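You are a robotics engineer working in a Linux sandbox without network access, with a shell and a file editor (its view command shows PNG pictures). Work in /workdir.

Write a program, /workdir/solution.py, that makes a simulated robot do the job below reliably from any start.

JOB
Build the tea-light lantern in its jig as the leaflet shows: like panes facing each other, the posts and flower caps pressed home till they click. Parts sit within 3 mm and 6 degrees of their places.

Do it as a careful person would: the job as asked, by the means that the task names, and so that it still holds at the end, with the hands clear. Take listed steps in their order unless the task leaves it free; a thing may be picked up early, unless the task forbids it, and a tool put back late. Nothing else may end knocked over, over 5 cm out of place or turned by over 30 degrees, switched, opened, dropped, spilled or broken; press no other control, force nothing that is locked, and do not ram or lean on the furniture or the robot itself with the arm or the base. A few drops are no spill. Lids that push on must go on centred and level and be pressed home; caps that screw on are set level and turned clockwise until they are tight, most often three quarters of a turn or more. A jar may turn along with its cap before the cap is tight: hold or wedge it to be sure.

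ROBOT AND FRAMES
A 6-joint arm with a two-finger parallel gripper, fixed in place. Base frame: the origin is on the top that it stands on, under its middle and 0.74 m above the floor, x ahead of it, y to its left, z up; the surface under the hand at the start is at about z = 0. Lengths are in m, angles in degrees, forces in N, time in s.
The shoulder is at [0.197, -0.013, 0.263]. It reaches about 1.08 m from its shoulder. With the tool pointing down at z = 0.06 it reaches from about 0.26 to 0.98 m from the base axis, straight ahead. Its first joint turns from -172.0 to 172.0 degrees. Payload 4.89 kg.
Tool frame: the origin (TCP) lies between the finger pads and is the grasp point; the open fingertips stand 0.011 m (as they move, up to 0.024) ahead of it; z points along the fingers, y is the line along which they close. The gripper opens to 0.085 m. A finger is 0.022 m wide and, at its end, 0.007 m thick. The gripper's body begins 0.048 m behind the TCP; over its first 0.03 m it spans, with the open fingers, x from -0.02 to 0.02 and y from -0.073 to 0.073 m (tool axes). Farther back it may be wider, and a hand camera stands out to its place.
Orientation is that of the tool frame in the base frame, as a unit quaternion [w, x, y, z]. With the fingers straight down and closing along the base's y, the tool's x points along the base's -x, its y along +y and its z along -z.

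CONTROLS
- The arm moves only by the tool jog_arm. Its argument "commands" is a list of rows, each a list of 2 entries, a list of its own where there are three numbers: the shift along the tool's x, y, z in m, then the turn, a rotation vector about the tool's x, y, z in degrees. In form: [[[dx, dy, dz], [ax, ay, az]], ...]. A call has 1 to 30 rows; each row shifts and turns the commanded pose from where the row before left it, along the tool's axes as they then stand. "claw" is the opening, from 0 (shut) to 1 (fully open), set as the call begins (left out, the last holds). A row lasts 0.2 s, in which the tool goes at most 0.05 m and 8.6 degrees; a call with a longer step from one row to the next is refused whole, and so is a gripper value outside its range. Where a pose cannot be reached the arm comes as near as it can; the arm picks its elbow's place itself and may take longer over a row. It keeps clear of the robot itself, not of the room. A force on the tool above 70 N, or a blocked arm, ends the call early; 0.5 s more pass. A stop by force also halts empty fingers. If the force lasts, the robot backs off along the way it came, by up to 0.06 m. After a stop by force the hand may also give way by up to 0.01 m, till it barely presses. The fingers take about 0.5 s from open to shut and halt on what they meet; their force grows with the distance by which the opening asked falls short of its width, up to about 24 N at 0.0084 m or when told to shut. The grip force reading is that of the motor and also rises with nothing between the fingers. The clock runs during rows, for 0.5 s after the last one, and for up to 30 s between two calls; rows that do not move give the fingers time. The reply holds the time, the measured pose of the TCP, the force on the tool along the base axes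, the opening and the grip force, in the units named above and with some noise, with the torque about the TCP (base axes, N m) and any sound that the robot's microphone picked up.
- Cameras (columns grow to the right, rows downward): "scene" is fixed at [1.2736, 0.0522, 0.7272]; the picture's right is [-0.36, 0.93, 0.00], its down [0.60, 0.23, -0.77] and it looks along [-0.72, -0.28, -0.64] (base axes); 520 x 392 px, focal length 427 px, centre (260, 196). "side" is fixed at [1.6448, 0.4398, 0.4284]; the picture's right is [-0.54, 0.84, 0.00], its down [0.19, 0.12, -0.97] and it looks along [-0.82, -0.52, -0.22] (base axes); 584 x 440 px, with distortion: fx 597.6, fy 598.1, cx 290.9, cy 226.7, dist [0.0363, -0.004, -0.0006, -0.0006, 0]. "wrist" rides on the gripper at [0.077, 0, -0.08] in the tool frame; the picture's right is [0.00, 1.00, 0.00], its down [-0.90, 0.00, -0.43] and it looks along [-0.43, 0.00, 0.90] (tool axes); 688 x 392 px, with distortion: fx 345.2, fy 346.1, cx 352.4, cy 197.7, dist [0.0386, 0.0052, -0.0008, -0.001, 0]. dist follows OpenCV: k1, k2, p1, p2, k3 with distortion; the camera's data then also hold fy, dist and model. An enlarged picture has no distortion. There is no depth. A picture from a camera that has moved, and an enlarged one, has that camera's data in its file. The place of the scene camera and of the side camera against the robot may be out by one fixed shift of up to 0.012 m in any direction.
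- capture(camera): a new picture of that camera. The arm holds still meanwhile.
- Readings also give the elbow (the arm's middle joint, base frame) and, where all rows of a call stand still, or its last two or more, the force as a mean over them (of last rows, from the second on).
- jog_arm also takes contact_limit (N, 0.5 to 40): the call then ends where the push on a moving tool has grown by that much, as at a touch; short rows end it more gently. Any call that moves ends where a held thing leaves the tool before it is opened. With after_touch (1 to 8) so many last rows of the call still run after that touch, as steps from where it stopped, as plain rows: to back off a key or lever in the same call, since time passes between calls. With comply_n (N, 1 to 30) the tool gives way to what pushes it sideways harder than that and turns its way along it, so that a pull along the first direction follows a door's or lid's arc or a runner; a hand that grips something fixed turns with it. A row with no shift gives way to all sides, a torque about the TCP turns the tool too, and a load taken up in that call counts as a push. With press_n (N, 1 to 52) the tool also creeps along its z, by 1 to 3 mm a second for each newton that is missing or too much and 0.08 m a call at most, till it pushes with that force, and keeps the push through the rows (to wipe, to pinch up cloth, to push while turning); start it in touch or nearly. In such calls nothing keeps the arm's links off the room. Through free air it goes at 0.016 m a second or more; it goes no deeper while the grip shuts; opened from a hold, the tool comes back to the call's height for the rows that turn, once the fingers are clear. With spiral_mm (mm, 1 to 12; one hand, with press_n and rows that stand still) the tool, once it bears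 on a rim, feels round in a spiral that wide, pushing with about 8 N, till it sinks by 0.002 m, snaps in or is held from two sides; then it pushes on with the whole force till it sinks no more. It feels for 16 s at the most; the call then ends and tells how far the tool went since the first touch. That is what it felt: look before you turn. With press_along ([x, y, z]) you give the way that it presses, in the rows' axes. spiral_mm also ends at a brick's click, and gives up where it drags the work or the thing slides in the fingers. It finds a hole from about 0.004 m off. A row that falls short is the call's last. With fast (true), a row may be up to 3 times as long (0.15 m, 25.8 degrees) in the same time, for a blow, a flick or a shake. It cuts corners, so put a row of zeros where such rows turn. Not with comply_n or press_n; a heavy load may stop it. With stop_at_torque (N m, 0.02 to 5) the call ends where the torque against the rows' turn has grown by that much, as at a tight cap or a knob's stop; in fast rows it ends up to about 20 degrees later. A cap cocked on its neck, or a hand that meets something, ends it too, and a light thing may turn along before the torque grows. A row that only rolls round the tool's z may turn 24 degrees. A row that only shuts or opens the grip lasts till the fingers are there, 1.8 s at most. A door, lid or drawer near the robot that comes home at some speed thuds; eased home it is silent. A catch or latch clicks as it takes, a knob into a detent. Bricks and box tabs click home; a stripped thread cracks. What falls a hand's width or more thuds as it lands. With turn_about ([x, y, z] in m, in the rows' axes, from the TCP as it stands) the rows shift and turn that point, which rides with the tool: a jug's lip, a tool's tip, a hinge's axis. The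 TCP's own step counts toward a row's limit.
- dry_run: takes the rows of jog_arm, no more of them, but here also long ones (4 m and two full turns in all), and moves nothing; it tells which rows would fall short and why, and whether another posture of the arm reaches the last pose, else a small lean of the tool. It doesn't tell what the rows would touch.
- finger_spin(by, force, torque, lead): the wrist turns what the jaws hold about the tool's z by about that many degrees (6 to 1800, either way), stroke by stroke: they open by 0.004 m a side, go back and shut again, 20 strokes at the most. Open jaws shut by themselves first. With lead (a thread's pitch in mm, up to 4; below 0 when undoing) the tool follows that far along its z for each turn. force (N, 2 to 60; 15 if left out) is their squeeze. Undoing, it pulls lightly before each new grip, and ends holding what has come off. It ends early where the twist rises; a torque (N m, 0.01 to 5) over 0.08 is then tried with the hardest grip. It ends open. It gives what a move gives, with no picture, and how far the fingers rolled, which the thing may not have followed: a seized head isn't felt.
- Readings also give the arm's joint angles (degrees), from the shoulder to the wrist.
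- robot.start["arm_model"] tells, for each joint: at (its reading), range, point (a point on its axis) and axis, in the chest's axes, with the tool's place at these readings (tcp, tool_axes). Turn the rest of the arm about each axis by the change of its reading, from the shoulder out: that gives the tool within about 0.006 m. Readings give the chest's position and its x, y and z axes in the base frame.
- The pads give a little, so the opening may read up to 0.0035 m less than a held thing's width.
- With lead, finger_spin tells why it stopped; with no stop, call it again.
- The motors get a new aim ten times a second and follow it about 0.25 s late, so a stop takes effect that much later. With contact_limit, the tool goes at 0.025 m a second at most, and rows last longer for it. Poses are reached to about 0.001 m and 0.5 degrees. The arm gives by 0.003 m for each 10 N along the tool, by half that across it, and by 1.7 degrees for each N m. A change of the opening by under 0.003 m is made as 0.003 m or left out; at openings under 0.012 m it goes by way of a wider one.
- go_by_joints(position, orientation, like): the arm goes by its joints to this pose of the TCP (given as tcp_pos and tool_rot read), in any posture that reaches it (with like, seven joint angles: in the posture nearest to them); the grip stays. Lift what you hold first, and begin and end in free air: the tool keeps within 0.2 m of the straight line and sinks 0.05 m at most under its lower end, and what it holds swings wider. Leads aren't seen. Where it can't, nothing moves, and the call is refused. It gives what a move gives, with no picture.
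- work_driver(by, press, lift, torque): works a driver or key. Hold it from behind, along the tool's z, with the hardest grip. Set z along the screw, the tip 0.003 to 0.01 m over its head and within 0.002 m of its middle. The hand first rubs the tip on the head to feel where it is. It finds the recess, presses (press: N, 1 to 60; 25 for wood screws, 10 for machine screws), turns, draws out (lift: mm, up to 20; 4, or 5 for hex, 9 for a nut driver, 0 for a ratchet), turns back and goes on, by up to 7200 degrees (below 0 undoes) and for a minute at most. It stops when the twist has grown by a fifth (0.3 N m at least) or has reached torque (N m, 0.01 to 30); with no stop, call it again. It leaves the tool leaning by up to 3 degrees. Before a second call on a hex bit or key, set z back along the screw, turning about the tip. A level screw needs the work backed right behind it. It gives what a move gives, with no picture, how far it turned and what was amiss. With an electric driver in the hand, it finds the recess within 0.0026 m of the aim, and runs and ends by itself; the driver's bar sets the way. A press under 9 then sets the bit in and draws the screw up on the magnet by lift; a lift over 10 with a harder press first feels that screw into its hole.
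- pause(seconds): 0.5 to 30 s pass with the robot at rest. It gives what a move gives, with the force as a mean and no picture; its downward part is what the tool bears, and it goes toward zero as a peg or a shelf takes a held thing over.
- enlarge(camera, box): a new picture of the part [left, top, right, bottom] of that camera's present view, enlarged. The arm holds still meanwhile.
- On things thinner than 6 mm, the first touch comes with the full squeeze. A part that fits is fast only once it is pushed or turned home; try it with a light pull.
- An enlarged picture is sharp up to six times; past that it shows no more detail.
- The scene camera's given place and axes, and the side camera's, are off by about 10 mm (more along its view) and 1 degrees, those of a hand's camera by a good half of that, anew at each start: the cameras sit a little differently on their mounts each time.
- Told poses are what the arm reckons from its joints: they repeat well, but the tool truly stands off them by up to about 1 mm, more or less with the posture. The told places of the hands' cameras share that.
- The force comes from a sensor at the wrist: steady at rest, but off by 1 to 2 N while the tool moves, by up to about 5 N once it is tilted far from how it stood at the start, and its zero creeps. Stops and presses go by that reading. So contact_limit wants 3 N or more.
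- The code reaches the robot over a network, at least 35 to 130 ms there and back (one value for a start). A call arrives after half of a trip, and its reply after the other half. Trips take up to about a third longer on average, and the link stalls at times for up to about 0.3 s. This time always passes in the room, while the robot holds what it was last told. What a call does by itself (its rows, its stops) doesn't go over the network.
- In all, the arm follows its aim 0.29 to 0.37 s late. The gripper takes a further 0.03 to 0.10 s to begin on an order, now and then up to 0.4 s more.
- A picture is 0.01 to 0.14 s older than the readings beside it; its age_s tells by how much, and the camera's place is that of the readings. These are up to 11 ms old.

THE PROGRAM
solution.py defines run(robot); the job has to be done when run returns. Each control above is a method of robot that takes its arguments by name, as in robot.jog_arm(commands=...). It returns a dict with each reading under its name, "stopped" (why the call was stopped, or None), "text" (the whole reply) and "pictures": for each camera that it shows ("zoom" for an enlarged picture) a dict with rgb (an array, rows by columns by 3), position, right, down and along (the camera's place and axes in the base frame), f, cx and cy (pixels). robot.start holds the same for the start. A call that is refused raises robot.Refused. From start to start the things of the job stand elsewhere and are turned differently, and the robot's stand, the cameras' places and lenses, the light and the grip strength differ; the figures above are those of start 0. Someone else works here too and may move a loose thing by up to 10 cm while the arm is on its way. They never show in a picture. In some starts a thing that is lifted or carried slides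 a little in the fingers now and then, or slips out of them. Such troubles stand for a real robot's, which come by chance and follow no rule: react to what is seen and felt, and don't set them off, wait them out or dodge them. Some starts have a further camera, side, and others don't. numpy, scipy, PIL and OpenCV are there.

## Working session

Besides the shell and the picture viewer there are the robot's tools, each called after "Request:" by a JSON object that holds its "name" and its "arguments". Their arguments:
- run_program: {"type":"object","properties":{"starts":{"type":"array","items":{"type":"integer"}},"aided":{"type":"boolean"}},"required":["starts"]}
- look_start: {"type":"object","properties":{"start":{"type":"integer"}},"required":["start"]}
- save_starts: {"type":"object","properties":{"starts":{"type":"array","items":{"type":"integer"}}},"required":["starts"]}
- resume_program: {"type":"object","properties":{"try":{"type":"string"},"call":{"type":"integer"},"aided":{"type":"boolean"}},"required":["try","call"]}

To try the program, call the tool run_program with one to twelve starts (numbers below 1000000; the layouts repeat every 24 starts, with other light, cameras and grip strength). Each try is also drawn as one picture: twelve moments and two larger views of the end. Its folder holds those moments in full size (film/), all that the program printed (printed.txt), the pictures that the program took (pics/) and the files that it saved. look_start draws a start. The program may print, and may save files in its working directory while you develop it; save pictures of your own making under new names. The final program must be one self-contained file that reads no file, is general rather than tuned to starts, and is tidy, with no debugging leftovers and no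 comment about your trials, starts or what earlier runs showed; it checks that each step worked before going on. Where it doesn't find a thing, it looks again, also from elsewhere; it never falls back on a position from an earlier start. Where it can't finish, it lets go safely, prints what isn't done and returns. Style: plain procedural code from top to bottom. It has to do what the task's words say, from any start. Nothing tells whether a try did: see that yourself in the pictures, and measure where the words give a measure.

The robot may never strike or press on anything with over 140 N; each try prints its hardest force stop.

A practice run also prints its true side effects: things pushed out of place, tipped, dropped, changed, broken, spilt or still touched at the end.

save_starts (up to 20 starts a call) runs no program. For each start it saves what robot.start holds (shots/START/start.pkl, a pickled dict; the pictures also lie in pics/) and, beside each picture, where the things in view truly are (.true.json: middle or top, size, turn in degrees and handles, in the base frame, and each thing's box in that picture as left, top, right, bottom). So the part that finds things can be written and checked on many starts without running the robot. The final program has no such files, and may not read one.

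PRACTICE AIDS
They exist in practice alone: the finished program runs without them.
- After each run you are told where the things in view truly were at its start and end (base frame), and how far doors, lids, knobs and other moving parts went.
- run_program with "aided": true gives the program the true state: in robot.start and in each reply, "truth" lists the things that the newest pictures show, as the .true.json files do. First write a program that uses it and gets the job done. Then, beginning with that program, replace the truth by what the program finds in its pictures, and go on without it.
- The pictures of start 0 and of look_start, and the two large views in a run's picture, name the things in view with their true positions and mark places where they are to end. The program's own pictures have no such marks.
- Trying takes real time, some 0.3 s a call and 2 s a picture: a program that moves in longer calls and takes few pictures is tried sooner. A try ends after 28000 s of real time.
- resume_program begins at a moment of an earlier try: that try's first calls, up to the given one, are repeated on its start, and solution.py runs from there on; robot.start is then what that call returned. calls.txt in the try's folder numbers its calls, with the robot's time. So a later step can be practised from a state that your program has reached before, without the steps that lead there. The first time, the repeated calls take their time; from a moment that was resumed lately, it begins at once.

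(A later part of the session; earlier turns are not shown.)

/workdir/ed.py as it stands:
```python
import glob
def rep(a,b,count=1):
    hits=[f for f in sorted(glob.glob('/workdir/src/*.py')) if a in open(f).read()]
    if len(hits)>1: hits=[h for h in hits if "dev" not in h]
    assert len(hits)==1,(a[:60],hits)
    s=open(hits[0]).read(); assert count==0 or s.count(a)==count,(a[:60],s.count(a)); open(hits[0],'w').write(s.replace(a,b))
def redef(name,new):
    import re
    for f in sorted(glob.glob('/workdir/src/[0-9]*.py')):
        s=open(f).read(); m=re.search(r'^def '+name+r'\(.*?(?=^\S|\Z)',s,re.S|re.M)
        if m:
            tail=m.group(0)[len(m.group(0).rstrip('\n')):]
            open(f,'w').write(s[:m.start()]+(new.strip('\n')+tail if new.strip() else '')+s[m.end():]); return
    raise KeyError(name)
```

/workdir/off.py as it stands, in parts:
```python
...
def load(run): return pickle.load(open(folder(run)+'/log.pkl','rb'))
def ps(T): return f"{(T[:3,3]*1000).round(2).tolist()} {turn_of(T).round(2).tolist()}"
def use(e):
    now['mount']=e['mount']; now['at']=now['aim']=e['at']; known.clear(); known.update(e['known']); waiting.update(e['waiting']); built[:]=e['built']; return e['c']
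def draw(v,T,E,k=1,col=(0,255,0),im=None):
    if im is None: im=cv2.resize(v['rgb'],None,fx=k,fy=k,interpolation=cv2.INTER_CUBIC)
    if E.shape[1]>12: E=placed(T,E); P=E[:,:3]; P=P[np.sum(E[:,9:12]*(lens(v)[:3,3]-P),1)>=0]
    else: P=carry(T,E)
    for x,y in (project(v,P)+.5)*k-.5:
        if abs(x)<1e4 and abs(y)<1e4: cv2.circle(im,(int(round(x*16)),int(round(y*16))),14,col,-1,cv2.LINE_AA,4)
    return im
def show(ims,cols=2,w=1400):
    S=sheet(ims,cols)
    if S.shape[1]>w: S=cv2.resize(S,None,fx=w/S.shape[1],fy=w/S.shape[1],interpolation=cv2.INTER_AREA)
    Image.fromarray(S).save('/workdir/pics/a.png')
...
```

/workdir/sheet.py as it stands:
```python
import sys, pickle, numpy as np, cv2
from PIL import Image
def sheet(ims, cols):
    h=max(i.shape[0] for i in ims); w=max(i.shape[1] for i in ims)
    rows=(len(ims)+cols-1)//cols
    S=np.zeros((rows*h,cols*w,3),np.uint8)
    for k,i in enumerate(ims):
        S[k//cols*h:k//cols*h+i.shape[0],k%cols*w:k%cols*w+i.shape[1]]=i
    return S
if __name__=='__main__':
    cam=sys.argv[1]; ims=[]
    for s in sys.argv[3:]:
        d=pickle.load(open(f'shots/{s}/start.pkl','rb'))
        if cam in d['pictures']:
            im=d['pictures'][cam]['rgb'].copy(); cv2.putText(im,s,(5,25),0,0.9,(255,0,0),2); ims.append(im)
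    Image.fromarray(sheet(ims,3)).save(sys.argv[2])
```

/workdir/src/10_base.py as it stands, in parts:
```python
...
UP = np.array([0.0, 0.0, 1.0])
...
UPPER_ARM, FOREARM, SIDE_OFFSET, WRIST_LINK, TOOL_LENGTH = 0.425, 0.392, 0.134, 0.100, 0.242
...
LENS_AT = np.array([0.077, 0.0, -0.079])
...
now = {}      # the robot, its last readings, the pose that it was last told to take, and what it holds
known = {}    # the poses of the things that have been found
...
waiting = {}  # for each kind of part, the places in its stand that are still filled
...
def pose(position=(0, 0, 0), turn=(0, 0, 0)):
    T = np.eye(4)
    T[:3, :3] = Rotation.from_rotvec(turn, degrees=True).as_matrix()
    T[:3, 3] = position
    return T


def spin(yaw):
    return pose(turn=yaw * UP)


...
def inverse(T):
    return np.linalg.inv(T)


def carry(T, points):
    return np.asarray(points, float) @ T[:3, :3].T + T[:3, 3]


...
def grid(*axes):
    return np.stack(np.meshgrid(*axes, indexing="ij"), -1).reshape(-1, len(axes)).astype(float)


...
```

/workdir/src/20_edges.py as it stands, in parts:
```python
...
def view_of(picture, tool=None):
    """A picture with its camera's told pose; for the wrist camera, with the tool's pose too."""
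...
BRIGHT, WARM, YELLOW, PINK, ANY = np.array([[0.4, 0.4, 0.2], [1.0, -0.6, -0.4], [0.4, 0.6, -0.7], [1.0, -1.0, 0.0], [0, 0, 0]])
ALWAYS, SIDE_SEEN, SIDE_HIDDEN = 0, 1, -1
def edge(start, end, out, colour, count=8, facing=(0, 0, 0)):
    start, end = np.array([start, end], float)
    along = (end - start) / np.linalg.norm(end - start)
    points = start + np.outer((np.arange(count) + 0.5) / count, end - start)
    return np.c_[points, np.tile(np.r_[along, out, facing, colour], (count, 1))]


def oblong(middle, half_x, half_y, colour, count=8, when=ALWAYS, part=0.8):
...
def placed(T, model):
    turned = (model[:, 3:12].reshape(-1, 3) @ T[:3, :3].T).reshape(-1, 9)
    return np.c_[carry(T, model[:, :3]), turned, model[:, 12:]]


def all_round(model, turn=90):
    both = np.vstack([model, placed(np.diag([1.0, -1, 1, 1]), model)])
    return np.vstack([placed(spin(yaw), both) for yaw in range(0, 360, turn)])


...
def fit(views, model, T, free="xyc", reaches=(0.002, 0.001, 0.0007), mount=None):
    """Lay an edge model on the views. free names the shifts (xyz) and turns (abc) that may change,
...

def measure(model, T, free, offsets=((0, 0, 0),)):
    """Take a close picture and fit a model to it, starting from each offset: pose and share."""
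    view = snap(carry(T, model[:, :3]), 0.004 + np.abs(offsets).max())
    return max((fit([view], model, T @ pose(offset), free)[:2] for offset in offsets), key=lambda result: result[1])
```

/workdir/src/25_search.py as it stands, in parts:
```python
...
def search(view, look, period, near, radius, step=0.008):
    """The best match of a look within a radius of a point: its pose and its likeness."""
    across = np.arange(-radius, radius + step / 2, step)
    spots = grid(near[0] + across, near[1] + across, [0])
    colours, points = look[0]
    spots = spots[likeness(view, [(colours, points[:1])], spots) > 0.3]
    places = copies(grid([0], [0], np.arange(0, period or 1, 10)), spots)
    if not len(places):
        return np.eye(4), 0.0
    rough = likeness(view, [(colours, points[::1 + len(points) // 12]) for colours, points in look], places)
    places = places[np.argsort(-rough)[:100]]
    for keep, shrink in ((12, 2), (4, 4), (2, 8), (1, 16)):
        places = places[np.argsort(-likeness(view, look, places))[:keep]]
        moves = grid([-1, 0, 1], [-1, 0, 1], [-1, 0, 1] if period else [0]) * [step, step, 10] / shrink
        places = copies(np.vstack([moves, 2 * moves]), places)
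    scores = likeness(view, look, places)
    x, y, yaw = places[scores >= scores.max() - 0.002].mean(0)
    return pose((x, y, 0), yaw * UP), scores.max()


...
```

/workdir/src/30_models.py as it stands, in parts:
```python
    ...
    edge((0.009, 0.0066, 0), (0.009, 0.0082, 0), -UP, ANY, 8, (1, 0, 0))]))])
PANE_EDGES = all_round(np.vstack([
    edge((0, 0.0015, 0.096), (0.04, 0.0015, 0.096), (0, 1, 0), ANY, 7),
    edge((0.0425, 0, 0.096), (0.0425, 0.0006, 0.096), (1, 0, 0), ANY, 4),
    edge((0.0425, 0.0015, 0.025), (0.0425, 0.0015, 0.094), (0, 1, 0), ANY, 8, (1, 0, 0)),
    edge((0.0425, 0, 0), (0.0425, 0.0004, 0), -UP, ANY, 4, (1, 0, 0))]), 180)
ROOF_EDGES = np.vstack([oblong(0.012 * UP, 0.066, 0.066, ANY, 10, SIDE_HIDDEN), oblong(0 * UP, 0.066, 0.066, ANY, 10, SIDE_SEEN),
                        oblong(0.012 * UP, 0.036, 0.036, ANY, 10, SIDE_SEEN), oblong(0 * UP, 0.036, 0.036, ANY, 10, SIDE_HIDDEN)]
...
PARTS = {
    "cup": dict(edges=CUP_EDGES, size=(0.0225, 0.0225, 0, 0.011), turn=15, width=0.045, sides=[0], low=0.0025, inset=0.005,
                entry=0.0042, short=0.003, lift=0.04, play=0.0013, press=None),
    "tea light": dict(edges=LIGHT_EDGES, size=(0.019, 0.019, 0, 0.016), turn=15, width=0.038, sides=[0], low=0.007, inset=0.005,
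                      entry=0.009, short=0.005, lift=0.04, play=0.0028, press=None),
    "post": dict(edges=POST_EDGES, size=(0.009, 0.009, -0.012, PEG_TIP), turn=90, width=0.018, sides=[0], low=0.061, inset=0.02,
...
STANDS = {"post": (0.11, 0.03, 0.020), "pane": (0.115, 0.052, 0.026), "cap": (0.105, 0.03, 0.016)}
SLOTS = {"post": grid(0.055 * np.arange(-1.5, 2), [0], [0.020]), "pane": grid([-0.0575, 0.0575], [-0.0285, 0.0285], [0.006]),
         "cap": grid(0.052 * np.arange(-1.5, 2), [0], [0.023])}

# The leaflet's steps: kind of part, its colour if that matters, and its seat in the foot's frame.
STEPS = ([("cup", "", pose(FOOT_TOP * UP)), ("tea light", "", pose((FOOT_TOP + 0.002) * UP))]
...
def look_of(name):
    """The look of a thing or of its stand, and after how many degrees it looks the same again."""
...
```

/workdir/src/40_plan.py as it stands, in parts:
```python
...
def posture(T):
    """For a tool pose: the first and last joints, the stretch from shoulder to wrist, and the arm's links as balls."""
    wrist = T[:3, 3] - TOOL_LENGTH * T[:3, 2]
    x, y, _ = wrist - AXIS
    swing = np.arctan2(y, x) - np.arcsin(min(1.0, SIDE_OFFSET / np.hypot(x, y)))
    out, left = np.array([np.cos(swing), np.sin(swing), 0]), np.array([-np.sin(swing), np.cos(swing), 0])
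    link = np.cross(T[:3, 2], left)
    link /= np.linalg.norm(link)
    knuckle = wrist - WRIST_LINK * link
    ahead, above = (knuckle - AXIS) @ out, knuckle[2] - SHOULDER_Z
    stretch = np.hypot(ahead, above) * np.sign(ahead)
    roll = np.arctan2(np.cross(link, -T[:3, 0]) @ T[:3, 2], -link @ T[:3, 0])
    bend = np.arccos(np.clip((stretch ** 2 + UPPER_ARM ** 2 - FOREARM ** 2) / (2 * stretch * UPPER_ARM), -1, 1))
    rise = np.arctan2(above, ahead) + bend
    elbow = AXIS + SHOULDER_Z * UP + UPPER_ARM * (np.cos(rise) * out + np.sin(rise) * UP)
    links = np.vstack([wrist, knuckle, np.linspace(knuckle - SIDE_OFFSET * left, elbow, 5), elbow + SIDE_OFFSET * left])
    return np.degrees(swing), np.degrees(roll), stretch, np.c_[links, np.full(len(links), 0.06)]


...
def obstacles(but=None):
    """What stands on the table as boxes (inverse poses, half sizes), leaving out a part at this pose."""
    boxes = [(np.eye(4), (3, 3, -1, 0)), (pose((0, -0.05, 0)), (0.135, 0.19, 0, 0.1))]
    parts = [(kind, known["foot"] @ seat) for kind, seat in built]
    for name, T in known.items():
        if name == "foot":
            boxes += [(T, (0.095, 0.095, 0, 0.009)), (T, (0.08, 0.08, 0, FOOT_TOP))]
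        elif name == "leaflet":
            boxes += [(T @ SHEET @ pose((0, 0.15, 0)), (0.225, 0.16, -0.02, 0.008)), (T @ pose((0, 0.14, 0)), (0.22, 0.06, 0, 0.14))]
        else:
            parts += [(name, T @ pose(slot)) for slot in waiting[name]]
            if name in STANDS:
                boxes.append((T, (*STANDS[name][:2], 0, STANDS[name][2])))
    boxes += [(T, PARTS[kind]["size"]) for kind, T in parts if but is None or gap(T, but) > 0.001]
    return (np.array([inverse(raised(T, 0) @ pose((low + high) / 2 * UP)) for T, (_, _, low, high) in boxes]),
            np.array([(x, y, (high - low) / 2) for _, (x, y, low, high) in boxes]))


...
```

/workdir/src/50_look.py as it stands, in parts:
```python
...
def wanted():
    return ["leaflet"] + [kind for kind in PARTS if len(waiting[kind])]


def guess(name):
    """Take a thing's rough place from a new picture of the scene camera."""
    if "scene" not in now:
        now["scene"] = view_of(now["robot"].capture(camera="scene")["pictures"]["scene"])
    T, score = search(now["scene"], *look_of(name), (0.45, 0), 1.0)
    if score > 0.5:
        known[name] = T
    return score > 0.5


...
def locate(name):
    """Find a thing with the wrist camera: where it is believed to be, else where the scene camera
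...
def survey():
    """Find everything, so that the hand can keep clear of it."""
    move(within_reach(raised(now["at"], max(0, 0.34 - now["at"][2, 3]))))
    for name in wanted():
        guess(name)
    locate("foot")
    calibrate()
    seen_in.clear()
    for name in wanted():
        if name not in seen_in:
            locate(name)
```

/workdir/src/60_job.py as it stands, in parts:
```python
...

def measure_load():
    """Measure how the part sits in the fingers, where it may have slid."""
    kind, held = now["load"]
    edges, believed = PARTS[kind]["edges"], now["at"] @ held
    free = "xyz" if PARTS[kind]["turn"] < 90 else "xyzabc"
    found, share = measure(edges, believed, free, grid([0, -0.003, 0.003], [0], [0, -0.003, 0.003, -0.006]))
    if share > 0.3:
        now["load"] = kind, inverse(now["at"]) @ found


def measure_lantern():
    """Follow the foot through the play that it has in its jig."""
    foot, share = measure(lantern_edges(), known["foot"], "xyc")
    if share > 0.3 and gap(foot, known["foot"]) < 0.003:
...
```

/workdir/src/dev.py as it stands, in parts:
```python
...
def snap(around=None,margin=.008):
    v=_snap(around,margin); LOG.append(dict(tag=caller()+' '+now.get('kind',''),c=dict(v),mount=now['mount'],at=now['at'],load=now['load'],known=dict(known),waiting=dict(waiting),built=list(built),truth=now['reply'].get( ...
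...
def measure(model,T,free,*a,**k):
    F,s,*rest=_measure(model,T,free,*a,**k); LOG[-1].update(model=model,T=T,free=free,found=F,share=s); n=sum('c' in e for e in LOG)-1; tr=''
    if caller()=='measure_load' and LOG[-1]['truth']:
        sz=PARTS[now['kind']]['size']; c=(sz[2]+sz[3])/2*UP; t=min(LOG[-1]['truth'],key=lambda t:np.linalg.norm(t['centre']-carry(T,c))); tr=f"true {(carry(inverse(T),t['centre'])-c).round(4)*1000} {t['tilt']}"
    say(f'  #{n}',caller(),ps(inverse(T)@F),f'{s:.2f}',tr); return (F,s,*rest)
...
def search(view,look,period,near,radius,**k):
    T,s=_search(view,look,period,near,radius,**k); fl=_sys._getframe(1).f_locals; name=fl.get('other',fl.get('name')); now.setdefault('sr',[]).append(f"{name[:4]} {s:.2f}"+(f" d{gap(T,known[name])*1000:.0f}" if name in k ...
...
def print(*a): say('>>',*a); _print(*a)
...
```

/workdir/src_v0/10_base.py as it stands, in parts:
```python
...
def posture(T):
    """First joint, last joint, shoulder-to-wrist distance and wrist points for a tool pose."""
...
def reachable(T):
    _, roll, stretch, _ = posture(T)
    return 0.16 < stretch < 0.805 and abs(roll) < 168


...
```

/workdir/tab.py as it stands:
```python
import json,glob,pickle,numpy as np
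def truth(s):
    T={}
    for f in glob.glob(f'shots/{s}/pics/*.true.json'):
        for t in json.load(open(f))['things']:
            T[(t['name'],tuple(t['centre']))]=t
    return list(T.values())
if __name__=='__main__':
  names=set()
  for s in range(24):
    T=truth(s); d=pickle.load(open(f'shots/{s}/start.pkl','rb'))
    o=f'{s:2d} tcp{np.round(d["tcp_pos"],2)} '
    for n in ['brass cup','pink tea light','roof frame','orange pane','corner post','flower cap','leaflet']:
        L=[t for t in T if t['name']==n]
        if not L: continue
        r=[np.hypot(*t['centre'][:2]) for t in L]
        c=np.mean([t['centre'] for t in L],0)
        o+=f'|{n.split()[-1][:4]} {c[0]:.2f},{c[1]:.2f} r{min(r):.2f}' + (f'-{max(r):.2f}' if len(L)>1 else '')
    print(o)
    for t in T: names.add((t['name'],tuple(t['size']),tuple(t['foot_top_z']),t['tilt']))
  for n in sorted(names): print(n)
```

View /workdir/pics/a.png

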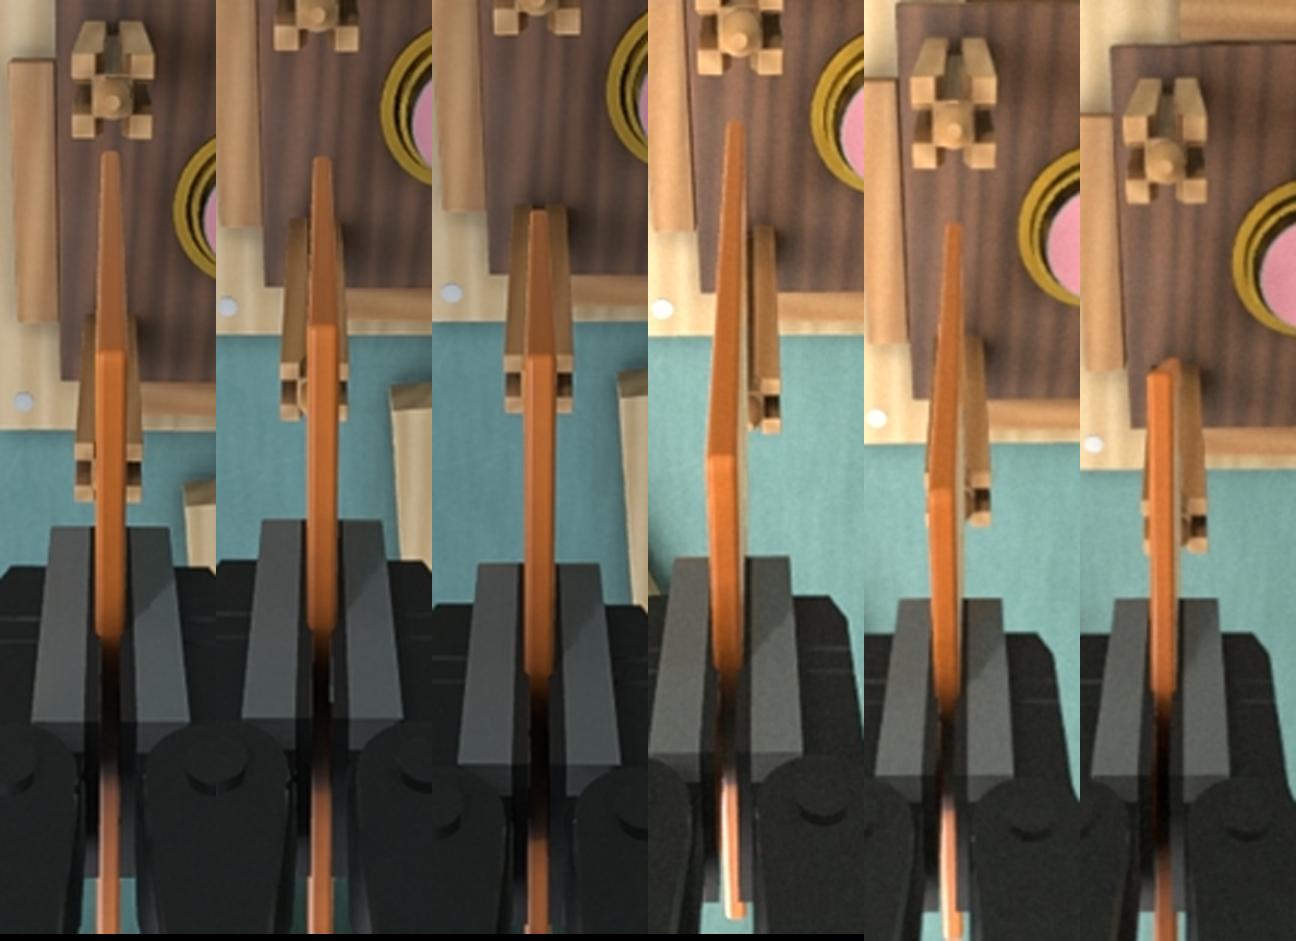

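```bash
cd /workdir && python3 - <<'E'
from ed import *
rep('''    links = np.vstack([wrist, knuckle, np.linspace(knuckle - SIDE_OFFSET * left, elbow, 5), elbow + SIDE_OFFSET * left])
    return np.degrees(swing), np.degrees(roll), stretch, np.c_[links, np.full(len(links), 0.06)]''',
'''    links = np.vstack([wrist, knuckle, np.linspace(knuckle - SIDE_OFFSET * left, elbow, 5), elbow + 0.15 * left])
    return np.degrees(swing), np.degrees(roll), stretch, np.c_[links, [0.06] * 7 + [0.08]]''')
rep('''    boxes = [(np.eye(4), (3, 3, -1, 0)), (pose((0, -0.05, 0)), (0.135, 0.19, 0, 0.1))]
''','''    boxes = [(np.eye(4), (3, 3, -1, 0)), (pose((0, -0.05, 0)), (0.135, 0.19, 0, 0.1))]
    if "foot" in known and "leaflet" in known:
        table = max((known["foot"] @ spin(yaw) for yaw in range(0, 360, 90)), key=lambda T: (inverse(T) @ known["leaflet"])[1, 3])
        boxes += [(table @ pose(middle), size) for middle, size in SURROUNDINGS]
''')
rep('''# The leaflet's steps:''','''# The jig is screwed to a table in a corner. From the jig, facing the leaflet: the wall behind, the
# wall to the right, and the strip at the back where odds and ends stand, as boxes.
SURROUNDINGS = [((0, 1.45, 0), (3, 1, -1, 3)), ((1.78, 0, 0), (1, 3, -1, 3)), ((0, 0.4, 0), (0.8, 0.07, 0, 0.2))]

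# The leaflet's steps:''')
rep('''    _, roll, stretch, _ = posture(T)
    if not (0.17 < stretch < 0.808 and abs(roll) < 172):''','''    swing, roll, stretch, _ = posture(T)
    if not (0.17 < stretch < 0.808 and abs(roll) < 172 and abs(swing) < 125):''')
rep('''    T, score = search(now["scene"], *look_of(name), (0.45, 0), 1.0)
''','''    region = ((0.45, 0), 0.9) if name == "foot" else (known["foot"][:2, 3], 0.32 if name == "leaflet" else 0.64)
    T, score = search(now["scene"], *look_of(name), *region)
''')
rep('''    spots = grid(near[0] + across, near[1] + across, [0])
''','''    spots = grid(across, across, [0])
    spots = spots[np.linalg.norm(spots, axis=1) <= radius] + [*near[:2], 0]
''')
E
cat > t10.py <<'E'
from off import *
import tab,sys
class R: pass
for s in map(int,sys.argv[1:]):
    d=pickle.load(open(f'shots/{s}/start.pkl','rb')); TT=tab.truth(s)
    known.clear(); now['scene']=view_of(d['pictures']['scene']); waiting.update({kind: SLOTS.get(kind, np.zeros((1, 3))) for kind in PARTS})
    o=f'{s:3d}'
    _s=search
    for n,tn in [('foot',''),('leaflet','leaflet'),('cup','brass cup'),('tea light','pink tea light'),('post','corner post'),('pane','pane'),('roof frame','roof frame'),('cap','flower cap')]:
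        region = ((0.45, 0), 0.9) if n == "foot" else (known["foot"][:2, 3], 0.32 if n == "leaflet" else 0.64)
        T,sc=search(now['scene'],*look_of(n),*region); known[n]=T
        L=[t['centre'] for t in TT if tn and tn in t['name']]
        c=carry(T,(0,.07,0)) if n=='leaflet' else T[:3,3]
        e=np.linalg.norm((np.mean(L,0)-c)[:2])*1000 if L else -1
        o+=f' {n[:4]} {sc:.2f} {e:3.0f}'+('!' if e>70 or sc<.55 else ' ')
    print(o)
E
python3 t10.py $(seq 0 23)
```

```text
  0 foot 0.81  -1  leaf 0.84  -1  cup 0.90  21  tea  0.93  15  post 0.73  25  pane 0.56  35  roof 0.86  20  cap 0.83  19 
  1 foot 0.74  -1  leaf 0.81  -1  cup 0.92  22  tea  0.93  18  post 0.77  30  pane 0.63  38  roof 0.65  29  cap 0.77  19 
  2 foot 0.72  -1  leaf 0.76  -1  cup 0.94  11  tea  0.93  11  post 0.74  10  pane 0.82   9  roof 0.80   8  cap 0.82   7 
  3 foot 0.78  -1  leaf 0.71  46  cup 0.90  27  tea  0.94  22  post 0.83  19  pane 0.87  23  roof 0.80  29  cap 0.68  35 
  4 foot 0.80  -1  leaf 0.82  -1  cup 0.94  13  tea  0.94  10  post 0.86   7  pane 0.63  11  roof 0.85  18  cap 0.85  15 
  5 foot 0.71  -1  leaf 0.79  28  cup 0.82  25  tea  0.78  35  post 0.76  19  pane 0.84  17  roof 0.74  27  cap 0.66  35 
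  6 foot 0.74  -1  leaf 0.75  -1  cup 0.93  32  tea  0.80  50  post 0.82  18  pane 0.88  20  roof 0.76  40  cap 0.62  64 
  7 foot 0.76  -1  leaf 0.82  -1  cup 0.90  16  tea  0.93  13  post 0.74   9  pane 0.58   9  roof 0.82  18  cap 0.85  14 
  8 foot 0.81  -1  leaf 0.79  -1  cup 0.95  14  tea  0.93   9  post 0.76  15  pane 0.78   9  roof 0.84  11  cap 0.82   7 
  9 foot 0.67  -1  leaf 0.83  -1  cup 0.94  25  tea  0.92  37  post 0.79  26  pane 0.45 178! roof 0.79  30  cap 0.82  23 
 10 foot 0.78  -1  leaf 0.88  -1  cup 0.96  11  tea  0.91  13  post 0.83  13  pane 0.90  13  roof 0.85  14  cap 0.86  11 
 11 foot 0.75  -1  leaf 0.88  -1  cup 0.91  22  tea  0.91  18  post 0.78  28  pane 0.85  31  roof 0.83  18  cap 0.83  12 
 12 foot 0.82  -1  leaf 0.80  -1  cup 0.95  18  tea  0.91  16  post 0.87  17  pane 0.91  19  roof 0.79  14  cap 0.67  17 
 13 foot 0.80  -1  leaf 0.86  -1  cup 0.96  25  tea  0.94  21  post 0.73  29  pane 0.87  32  roof 0.85  31  cap 0.86  26 
 14 foot 0.79  -1  leaf 0.85  -1  cup 0.93  14  tea  0.93  16  post 0.80  17  pane 0.91  20  roof 0.72  24  cap 0.58  20 
 15 foot 0.76  -1  leaf 0.85  12  cup 0.95  21  tea  0.92  21  post 0.84  24  pane 0.85  24  roof 0.82  22  cap 0.81  21 
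 16 foot 0.79  -1  leaf 0.68  -1  cup 0.96   3  tea  0.94   6  post 0.77   5  pane 0.81  38  roof 0.79   5  cap 0.80   3 
 17 foot 0.81  -1  leaf 0.85  -1  cup 0.94  12  tea  0.89  14  post 0.76  17  pane 0.79  20  roof 0.87  15  cap 0.83  15 
 18 foot 0.79  -1  leaf 0.85  -1  cup 0.88   7  tea  0.75   4  post 0.80   7  pane 0.92  14  roof 0.76   7  cap 0.57   3 
 19 foot 0.80  -1  leaf 0.88  22  cup 0.96  11  tea  0.94  10  post 0.86  24  pane 0.79  24  roof 0.87  10  cap 0.84  11 
 20 foot 0.80  -1  leaf 0.79  -1  cup 0.93  16  tea  0.87  20  post 0.73  21  pane 0.69  14  roof 0.87  24  cap 0.87  23 
 21 foot 0.79  -1  leaf 0.82  -1  cup 0.93   5  tea  0.94   6  post 0.83   9  pane 0.64   9  roof 0.86   5  cap 0.84   2 
 22 foot 0.83  -1  leaf 0.81  -1  cup 0.83  18  tea  0.89  20  post 0.79   9  pane 0.79  14  roof 0.82  16  cap 0.65  23 
 23 foot 0.78  -1  leaf 0.84  -1  cup 0.86  23  tea  0.87  22  post 0.83  19  pane 0.85  21  roof 0.84  19  cap 0.75  18 
```

```bash
cd /workdir && python3 - <<'E'
from ed import *
rep('''    for name in wanted():
        guess(name)
    locate("foot")
''','''    if guess("foot"):
        for name in wanted():
            guess(name)
    locate("foot")
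''')
rep('''PANE_EDGES = all_round(np.vstack([
    edge((0, 0.0015, 0.096), (0.04, 0.0015, 0.096), (0, 1, 0), ANY, 7),
    edge((0.0425, 0, 0.096), (0.0425, 0.0006, 0.096), (1, 0, 0), ANY, 4),
    edge((0.0425, 0.0015, 0.025), (0.0425, 0.0015, 0.094), (0, 1, 0), ANY, 8, (1, 0, 0)),
    edge((0.0425, 0, 0), (0.0425, 0.0004, 0), -UP, ANY, 4, (1, 0, 0))]), 180)
''','''PANE_CORNERS = all_round(np.vstack([edge((0.0425, 0, z), (0.0425, 0.0006, z), (1, 0, 0), ANY, 4, (1, 0, 0)) for z in (0, 0.096)]), 180)
PANE_EDGES = all_round(np.vstack([
    edge((0, 0.0015, 0.096), (0.04, 0.0015, 0.096), (0, 1, 0), ANY, 7),
    edge((0.0425, 0, 0.096), (0.0425, 0.0006, 0.096), (1, 0, 0), ANY, 6),
    edge((0.0425, 0.0015, 0.025), (0.0425, 0.0015, 0.094), (0, 1, 0), ANY, 8, (1, 0, 0))]), 180)
''')
rep('''def measure(model, T, free, offsets=((0, 0, 0),)):
    """Take a close picture and fit a model to it, starting from each offset: pose and share."""
    view = snap(carry(T, model[:, :3]), 0.004 + np.abs(offsets).max())
    return max((fit([view], model, T @ pose(offset), free)[:2] for offset in offsets), key=lambda result: result[1])''',
'''def measure(model, T, free, offsets=((0, 0, 0),), reach=0.002):
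    """Take a close picture and fit a model to it, starting from each offset: pose and share."""
    shown = model[np.sum(model[:, 9:12] * (carry(inverse(T) @ now["at"], LENS_AT) - model[:, :3]), 1) >= 0]
    view = snap(carry(T, shown[:, :3]), 0.002 + reach + np.abs(offsets).max())
    fits = [fit([view], model, T @ pose(offset), free, (reach, 0.001, 0.0007))[:2] for offset in offsets]
    return max(fits, key=lambda result: result[1])''')
redef('measure_load','''
def measure_load():
    """Measure how the part sits in the fingers, where it may have slid. A pane shows only two corners."""
    kind, held = now["load"]
    believed = now["at"] @ held
    if kind == "pane":
        found, share = measure(PANE_CORNERS, believed @ pose(), "zb", reach=0.008)
    else:
        free = "xyzb" if PARTS[kind]["turn"] < 90 else "xyzabc"
        found, share = measure(PARTS[kind]["edges"], believed, free, grid([0, -0.003, 0.003], [0], [0, -0.003, 0.003, -0.006]))
    if share > 0.3:
        now["load"] = kind, inverse(now["at"]) @ found
''')
E
python3 - <<'E'
from off import *
np.set_printoptions(suppress=True,precision=1)
for r,idx in (('16s1',(43,45,47)),('16s3',(45,47,49))):
    L=load(r); 
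    for k,i in enumerate(idx):
        e=L[i]; v=use(e)
        if k==0: held=e['load'][1]
        B=e['at']@held; G=pose((0,0,.086))
        F,s,_=fit([v],placed(inverse(G),PANE_CORNERS),B@G,'zb',(.008,.001,.0007)); F=F@inverse(G)
        t=min(e['truth'],key=lambda t:np.linalg.norm(t['centre']-carry(B,.048*UP)))
        print(r,i,ps(inverse(B)@F),round(s,2),'centre',carry(inverse(B)@F,.048*UP)*1000-48*UP,'true',carry(inverse(B),t['centre'])*1000-48*UP,t['tilt'])
# tilt noise for round parts
for r in ('16s1','16s3','16s5','15'):
    for i,e in enumerate(load(r)):
        if e['tag'] in('measure_load cup','measure_load tea light'):
            v=use(e); F,s,_=fit([v],e['model'],e['T'],'xyzb'); print(r,i,e['tag'],ps(inverse(e['T'])@F),round(s,2))
# pane picks
for r,i in (('16s1',42),('16s3',44)):
    e=load(r)[i]; v=use(e)
    for off in grid([0],np.arange(-.005,.0051,.00125),[0]):
        F,s,_=fit([v],PANE_EDGES,e['T']@pose(off),'xyac'); print(r,off[1],ps(inverse(e['T'])@F),round(s,2))
E
```

```text
16s1 43 [-6.43, -0.0, -8.06] [0.0, 4.29, -0.0] 1.0 centre [-2.8 -0.  -8.2] true [-1.2 -0.   0.6] 0
16s1 45 [3.42, 0.0, -4.56] [-0.0, -2.28, 0.0] 1.0 centre [ 1.5  0.  -4.6] true [0.1 0.3 0.6] 10
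16s1 47 [6.43, 0.0, -5.29] [0.0, -4.29, 0.0] 1.0 centre [ 2.8  0.  -5.4] true [0.8 0.  0.8] 15
16s3 45 [0.6, 0.0, 0.77] [0.0, -0.4, 0.0] 1.0 centre [0.3 0.  0.8] true [-0.8  0.3  0.5] 0
16s3 47 [4.63, -0.0, 0.11] [0.0, -3.09, 0.0] 1.0 centre [ 2. -0.  0.] true [1.4 0.7 0.4] 1
16s3 49 [-4.17, 0.0, -0.89] [-0.0, 2.78, -0.0] 0.62 centre [-1.8  0.  -0.9] true [11.7  0.6  4.9] 21
16s1 13 measure_load cup [-0.11, -0.07, 0.09] [-0.0, -0.17, 0.0] 0.7
16s1 18 measure_load tea light [-0.26, -0.06, -0.75] [0.0, -0.6, 0.0] 1.0
16s3 15 measure_load cup [-0.07, -0.12, -0.84] [0.0, -0.22, 0.0] 0.72
16s3 20 measure_load tea light [0.12, -0.2, -0.87] [0.0, -0.12, 0.0] 1.0
16s5 15 measure_load cup [0.36, -0.01, 0.44] [-0.0, -0.38, -0.0] 0.75
15 11 measure_load cup [0.08, 0.02, 0.58] [0.0, 0.27, -0.0] 0.62
15 16 measure_load tea light [0.49, -0.01, 0.03] [0.0, -0.64, 0.0] 1.0
16s1 -0.005 [-17.65, -3.93, 0.0] [-0.17, 0.0, -0.64] 0.19
16s1 -0.00375 [9.34, -4.93, 0.0] [-0.63, -0.0, -0.83] 0.32
16s1 -0.0024999999999999996 [19.21, -3.94, -0.01] [-0.54, -0.0, 0.35] 0.33
16s1 -0.0012499999999999994 [0.05, -1.36, -0.0] [-0.74, -0.0, 0.3] 0.63
16s1 8.673617379884035e-19 [0.05, -1.36, 0.0] [-0.74, 0.0, 0.3] 0.63
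16s1 0.0012500000000000011 [-1.46, 2.18, -0.0] [0.6, 0.0, 2.39] 0.5
16s1 0.0025000000000000014 [-1.46, -0.28, 0.02] [-1.88, 0.0, 0.37] 0.79
16s1 0.0037500000000000007 [-1.47, 4.43, -0.0] [0.94, -0.0, 0.53] 0.74
16s1 0.005000000000000002 [-2.32, 2.66, 0.02] [-1.85, 0.0, 0.55] 0.37
16s3 -0.005 [-3.82, -8.16, 0.01] [-2.48, 0.0, -0.57] 0.34
16s3 -0.00375 [-6.67, -2.24, 0.01] [1.04, -0.0, -0.57] 0.25
16s3 -0.0024999999999999996 [-6.33, -0.71, 0.02] [1.95, 0.01, -0.58] 0.29
16s3 -0.0012499999999999994 [-1.07, -3.93, 0.0] [-1.94, -0.0, -0.93] 0.76
16s3 8.673617379884035e-19 [-1.07, -3.92, 0.01] [-1.94, -0.0, -0.93] 0.76
16s3 0.0012500000000000011 [-1.05, 1.1, -0.01] [1.2, -0.0, -0.36] 0.68
16s3 0.0025000000000000014 [3.3, -0.46, -0.02] [-1.69, -0.0, -0.87] 0.37
16s3 0.0037500000000000007 [-0.96, 3.88, 0.0] [0.89, -0.0, -0.8] 0.24
16s3 0.005000000000000002 [-0.76, 2.21, 0.01] [-1.28, -0.01, -0.68] 0.29
```

```bash
cd /workdir && python3 - <<'E'
from off import *
np.set_printoptions(suppress=True,precision=1)
def stand_edges(name):
    hx,hy,top=STANDS[name]
    return np.vstack([oblong(top*UP,hx,hy,WARM,12,SIDE_HIDDEN),oblong(0*UP,hx,hy,WARM,12,SIDE_SEEN)])
ims=[]
for r in ('16s1','16s3','16s5','15'):
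    L=load(r)
    for i,e in enumerate(L):
        if not e['tag'].startswith('look_at') or i+1>=len(L): continue
        v=use(e); K=L[i+1]['known']
        for name in STANDS:
            if name in K and (name not in e['known'] or not np.allclose(K[name],e['known'][name])):
                F,s,_=fit([v],stand_edges(name),K[name],'xyc',(.008,.004,.002))
                tn={'post':'corner post','pane':'pane','cap':'flower cap'}[name]
                errs=[]
                for sl in e['waiting'][name]:
                    c=carry(F,sl); t=[t for t in e['truth'] if tn in t['name'] and np.linalg.norm((t['centre']-c)[:2])<.02]
                    if t: errs.append((carry(inverse(F),t[0]['centre'])-sl)[:2]*1000)
                print(r,i,name,ps(inverse(K[name])@F),round(s,2),np.array(errs).round(1).tolist())
                if len(ims)<4 and i>8 and (name!='post' or len(ims)==0): ims.append(draw(v,F,stand_edges(name)))
show(ims,2)
E
```

```text
16s1 8 cap [0.42, 0.97, 0.0] [0.0, 0.0, 1.06] 0.5 [[-1.4, -1.4], [-1.4, -1.8], [-1.4, -1.2], [-1.4, -1.5]]
16s1 9 post [-2.42, -1.75, 0.0] [0.0, 0.0, -0.46] 0.85 [[-0.1, 0.2], [0.5, 0.2], [0.1, 0.3], [0.6, 0.3]]
16s1 9 pane [1.51, 3.35, 0.0] [0.0, 0.0, -0.64] 0.71 [[-0.4, -0.4], [-0.6, 0.1], [-0.6, -0.1], [0.2, -0.8]]
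16s1 16 cap [1.22, -0.0, 0.0] [0.0, 0.0, 0.23] 0.5 [[-1.3, -0.5], [-1.3, -0.8], [-1.3, -0.2], [-1.3, -0.5]]
16s1 21 post [0.96, 1.49, 0.0] [0.0, 0.0, 2.61] 0.92 [[-0.8, -0.3], [-0.2, -0.3], [-0.7, -0.1], [-0.1, -0.1]]
16s1 21 pane [1.58, 2.95, 0.0] [0.0, 0.0, 0.7] 0.88 [[-0.5, -0.0], [-0.6, 0.4], [-0.7, 0.1], [0.1, -0.6]]
16s1 26 post [-2.18, -1.1, 0.0] [0.0, 0.0, 0.75] 0.9 [[-0.9, 0.5], [-0.7, -0.1], [-0.4, 0.4]]
16s1 26 pane [-0.92, -2.76, 0.0] [0.0, 0.0, 0.57] 0.73 [[0.1, 0.2], [0.8, -0.5], [0.8, -0.6], [0.6, -0.1]]
16s1 31 pane [-1.82, -2.98, 0.0] [0.0, 0.0, 0.39] 0.73 [[-0.2, 0.2], [0.5, -0.4], [0.5, -0.6], [0.3, -0.1]]
16s1 36 post [0.16, -0.83, 0.0] [0.0, 0.0, 0.76] 0.88 [[-0.6, -0.0]]
16s1 36 pane [-2.32, -2.84, 0.0] [0.0, 0.0, 0.55] 0.73 [[-0.2, 0.4], [0.5, -0.3], [0.6, -0.4], [0.4, 0.1]]
16s1 41 pane [-2.19, 1.77, 0.0] [0.0, 0.0, 0.32] 0.75 [[0.2, 0.7], [0.8, 0.0], [0.9, 0.0], [0.7, 0.5]]
16s3 0 post [-0.0, 2.18, 0.0] [0.0, 0.0, 0.52] 0.56 [[-4.5, 1.5], [-5.1, 1.4], [-4.7, 1.1], [-4.3, 0.7]]
16s3 9 post [-2.36, 1.02, 0.0] [0.0, 0.0, -0.8] 0.9 [[-0.1, 1.9], [-0.6, 2.3], [-0.3, 2.4], [0.1, 2.5]]
16s3 10 pane [-0.45, -1.1, 0.0] [0.0, 0.0, -0.55] 1.0 [[1.6, -1.1], [1.4, -1.1], [1.9, -1.3], [1.7, -1.3]]
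16s3 12 cap [1.42, 0.36, 0.0] [0.0, 0.0, 0.2] 0.75 [[-0.3, -1.3], [-1.4, -1.1], [-1.2, -1.5], [-1.2, -1.0]]
16s3 23 post [2.04, 2.59, 0.0] [0.0, 0.0, -2.25] 0.73 [[0.3, -3.2], [0.6, -2.9], [1.0, -2.6], [0.4, -2.1]]
16s3 28 post [1.47, 1.59, 0.0] [0.0, 0.0, -2.48] 0.73 [[-0.1, -3.4], [0.3, -3.2], [0.6, -3.0]]
16s3 33 post [0.15, 3.87, 0.0] [0.0, 0.0, -0.87] 0.79 [[0.1, -3.1], [0.5, -3.0]]
16s3 38 post [1.77, 3.2, 0.0] [0.0, 0.0, -1.36] 0.75 [[0.1, -2.2]]
16s3 43 pane [-0.43, -2.4, 0.0] [0.0, 0.0, -0.47] 0.69 [[-1.7, 0.8], [-1.8, 0.9], [-1.4, 0.5], [-1.5, 0.5]]
16s5 9 post [-2.67, 0.11, 0.0] [0.0, 0.0, -1.78] 0.79 [[0.3, 0.1], [0.3, -0.6], [0.3, -0.4], [0.3, -0.2]]
16s5 10 pane [0.29, -2.87, 0.0] [0.0, 0.0, -1.21] 0.69 [[0.5, -1.5], [0.1, -1.8], [-0.1, -1.0], [-0.4, -1.3]]
16s5 12 cap [0.56, -0.4, 0.0] [0.0, 0.0, -0.18] 0.5 [[-0.7, -0.7], [-0.4, -0.1], [-1.3, -0.4], [-1.1, -0.8]]
16s5 13 cap [0.7, 1.54, 0.0] [0.0, 0.0, -0.13] 0.5 [[-0.2, -0.9], [0.1, -0.3], [-0.8, -0.7], [-0.6, -1.1]]
15 0 post [-0.07, 4.64, 0.0] [0.0, 0.0, -3.72] 0.5 []
15 6 pane [-1.97, 2.89, 0.0] [0.0, 0.0, 1.1] 0.74 [[-1.1, -0.3], [-1.2, -0.4], [-1.3, -0.5], [-1.5, -0.6]]
15 7 post [-6.12, 2.19, 0.0] [0.0, 0.0, -1.0] 0.5 []
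15 7 cap [0.51, -2.57, 0.0] [0.0, 0.0, 0.13] 0.48 [[-1.1, 2.6], [-1.2, 3.2], [-1.0, 2.8], [-0.8, 2.4]]
15 9 post [-6.11, 6.69, 0.0] [0.0, 0.0, 0.09] 0.5 []
15 9 cap [-1.91, -2.44, 0.0] [0.0, 0.0, -0.31] 0.67 [[1.3, 2.7], [1.3, 3.3], [1.5, 2.9], [1.6, 2.5]]
15 14 cap [-1.56, 6.89, 0.0] [0.0, 0.0, 0.69] 0.46 [[0.9, -1.6], [0.8, -1.0], [1.0, -1.3], [1.2, -1.6]]
15 19 post [11.25, 0.14, 0.0] [0.0, 0.0, 0.85] 0.94 [[-0.9, 0.7], [-0.4, 1.2], [-0.4, 0.9], [-0.4, 0.5]]
15 20 post [-1.5, -1.67, 0.0] [0.0, 0.0, 0.18] 0.77 [[-0.2, -0.1], [-0.2, -0.5], [-0.1, -0.8], [0.3, -0.2]]
15 22 post [1.25, 0.11, 0.0] [0.0, 0.0, -0.51] 0.65 [[-0.2, 0.3], [0.2, 0.8], [0.3, 0.4], [-0.1, -0.9]]
15 27 post [1.91, 1.29, 0.0] [0.0, 0.0, 0.04] 0.83 [[-0.3, 0.4], [0.2, 0.9], [-0.2, -0.6]]
15 32 post [1.97, 1.68, 0.0] [0.0, 0.0, -0.35] 0.92 [[-0.1, 0.6], [-0.1, 0.6]]
15 37 post [0.7, 0.86, 0.0] [0.0, 0.0, -0.07] 0.56 [[-0.2, 0.8]]
```

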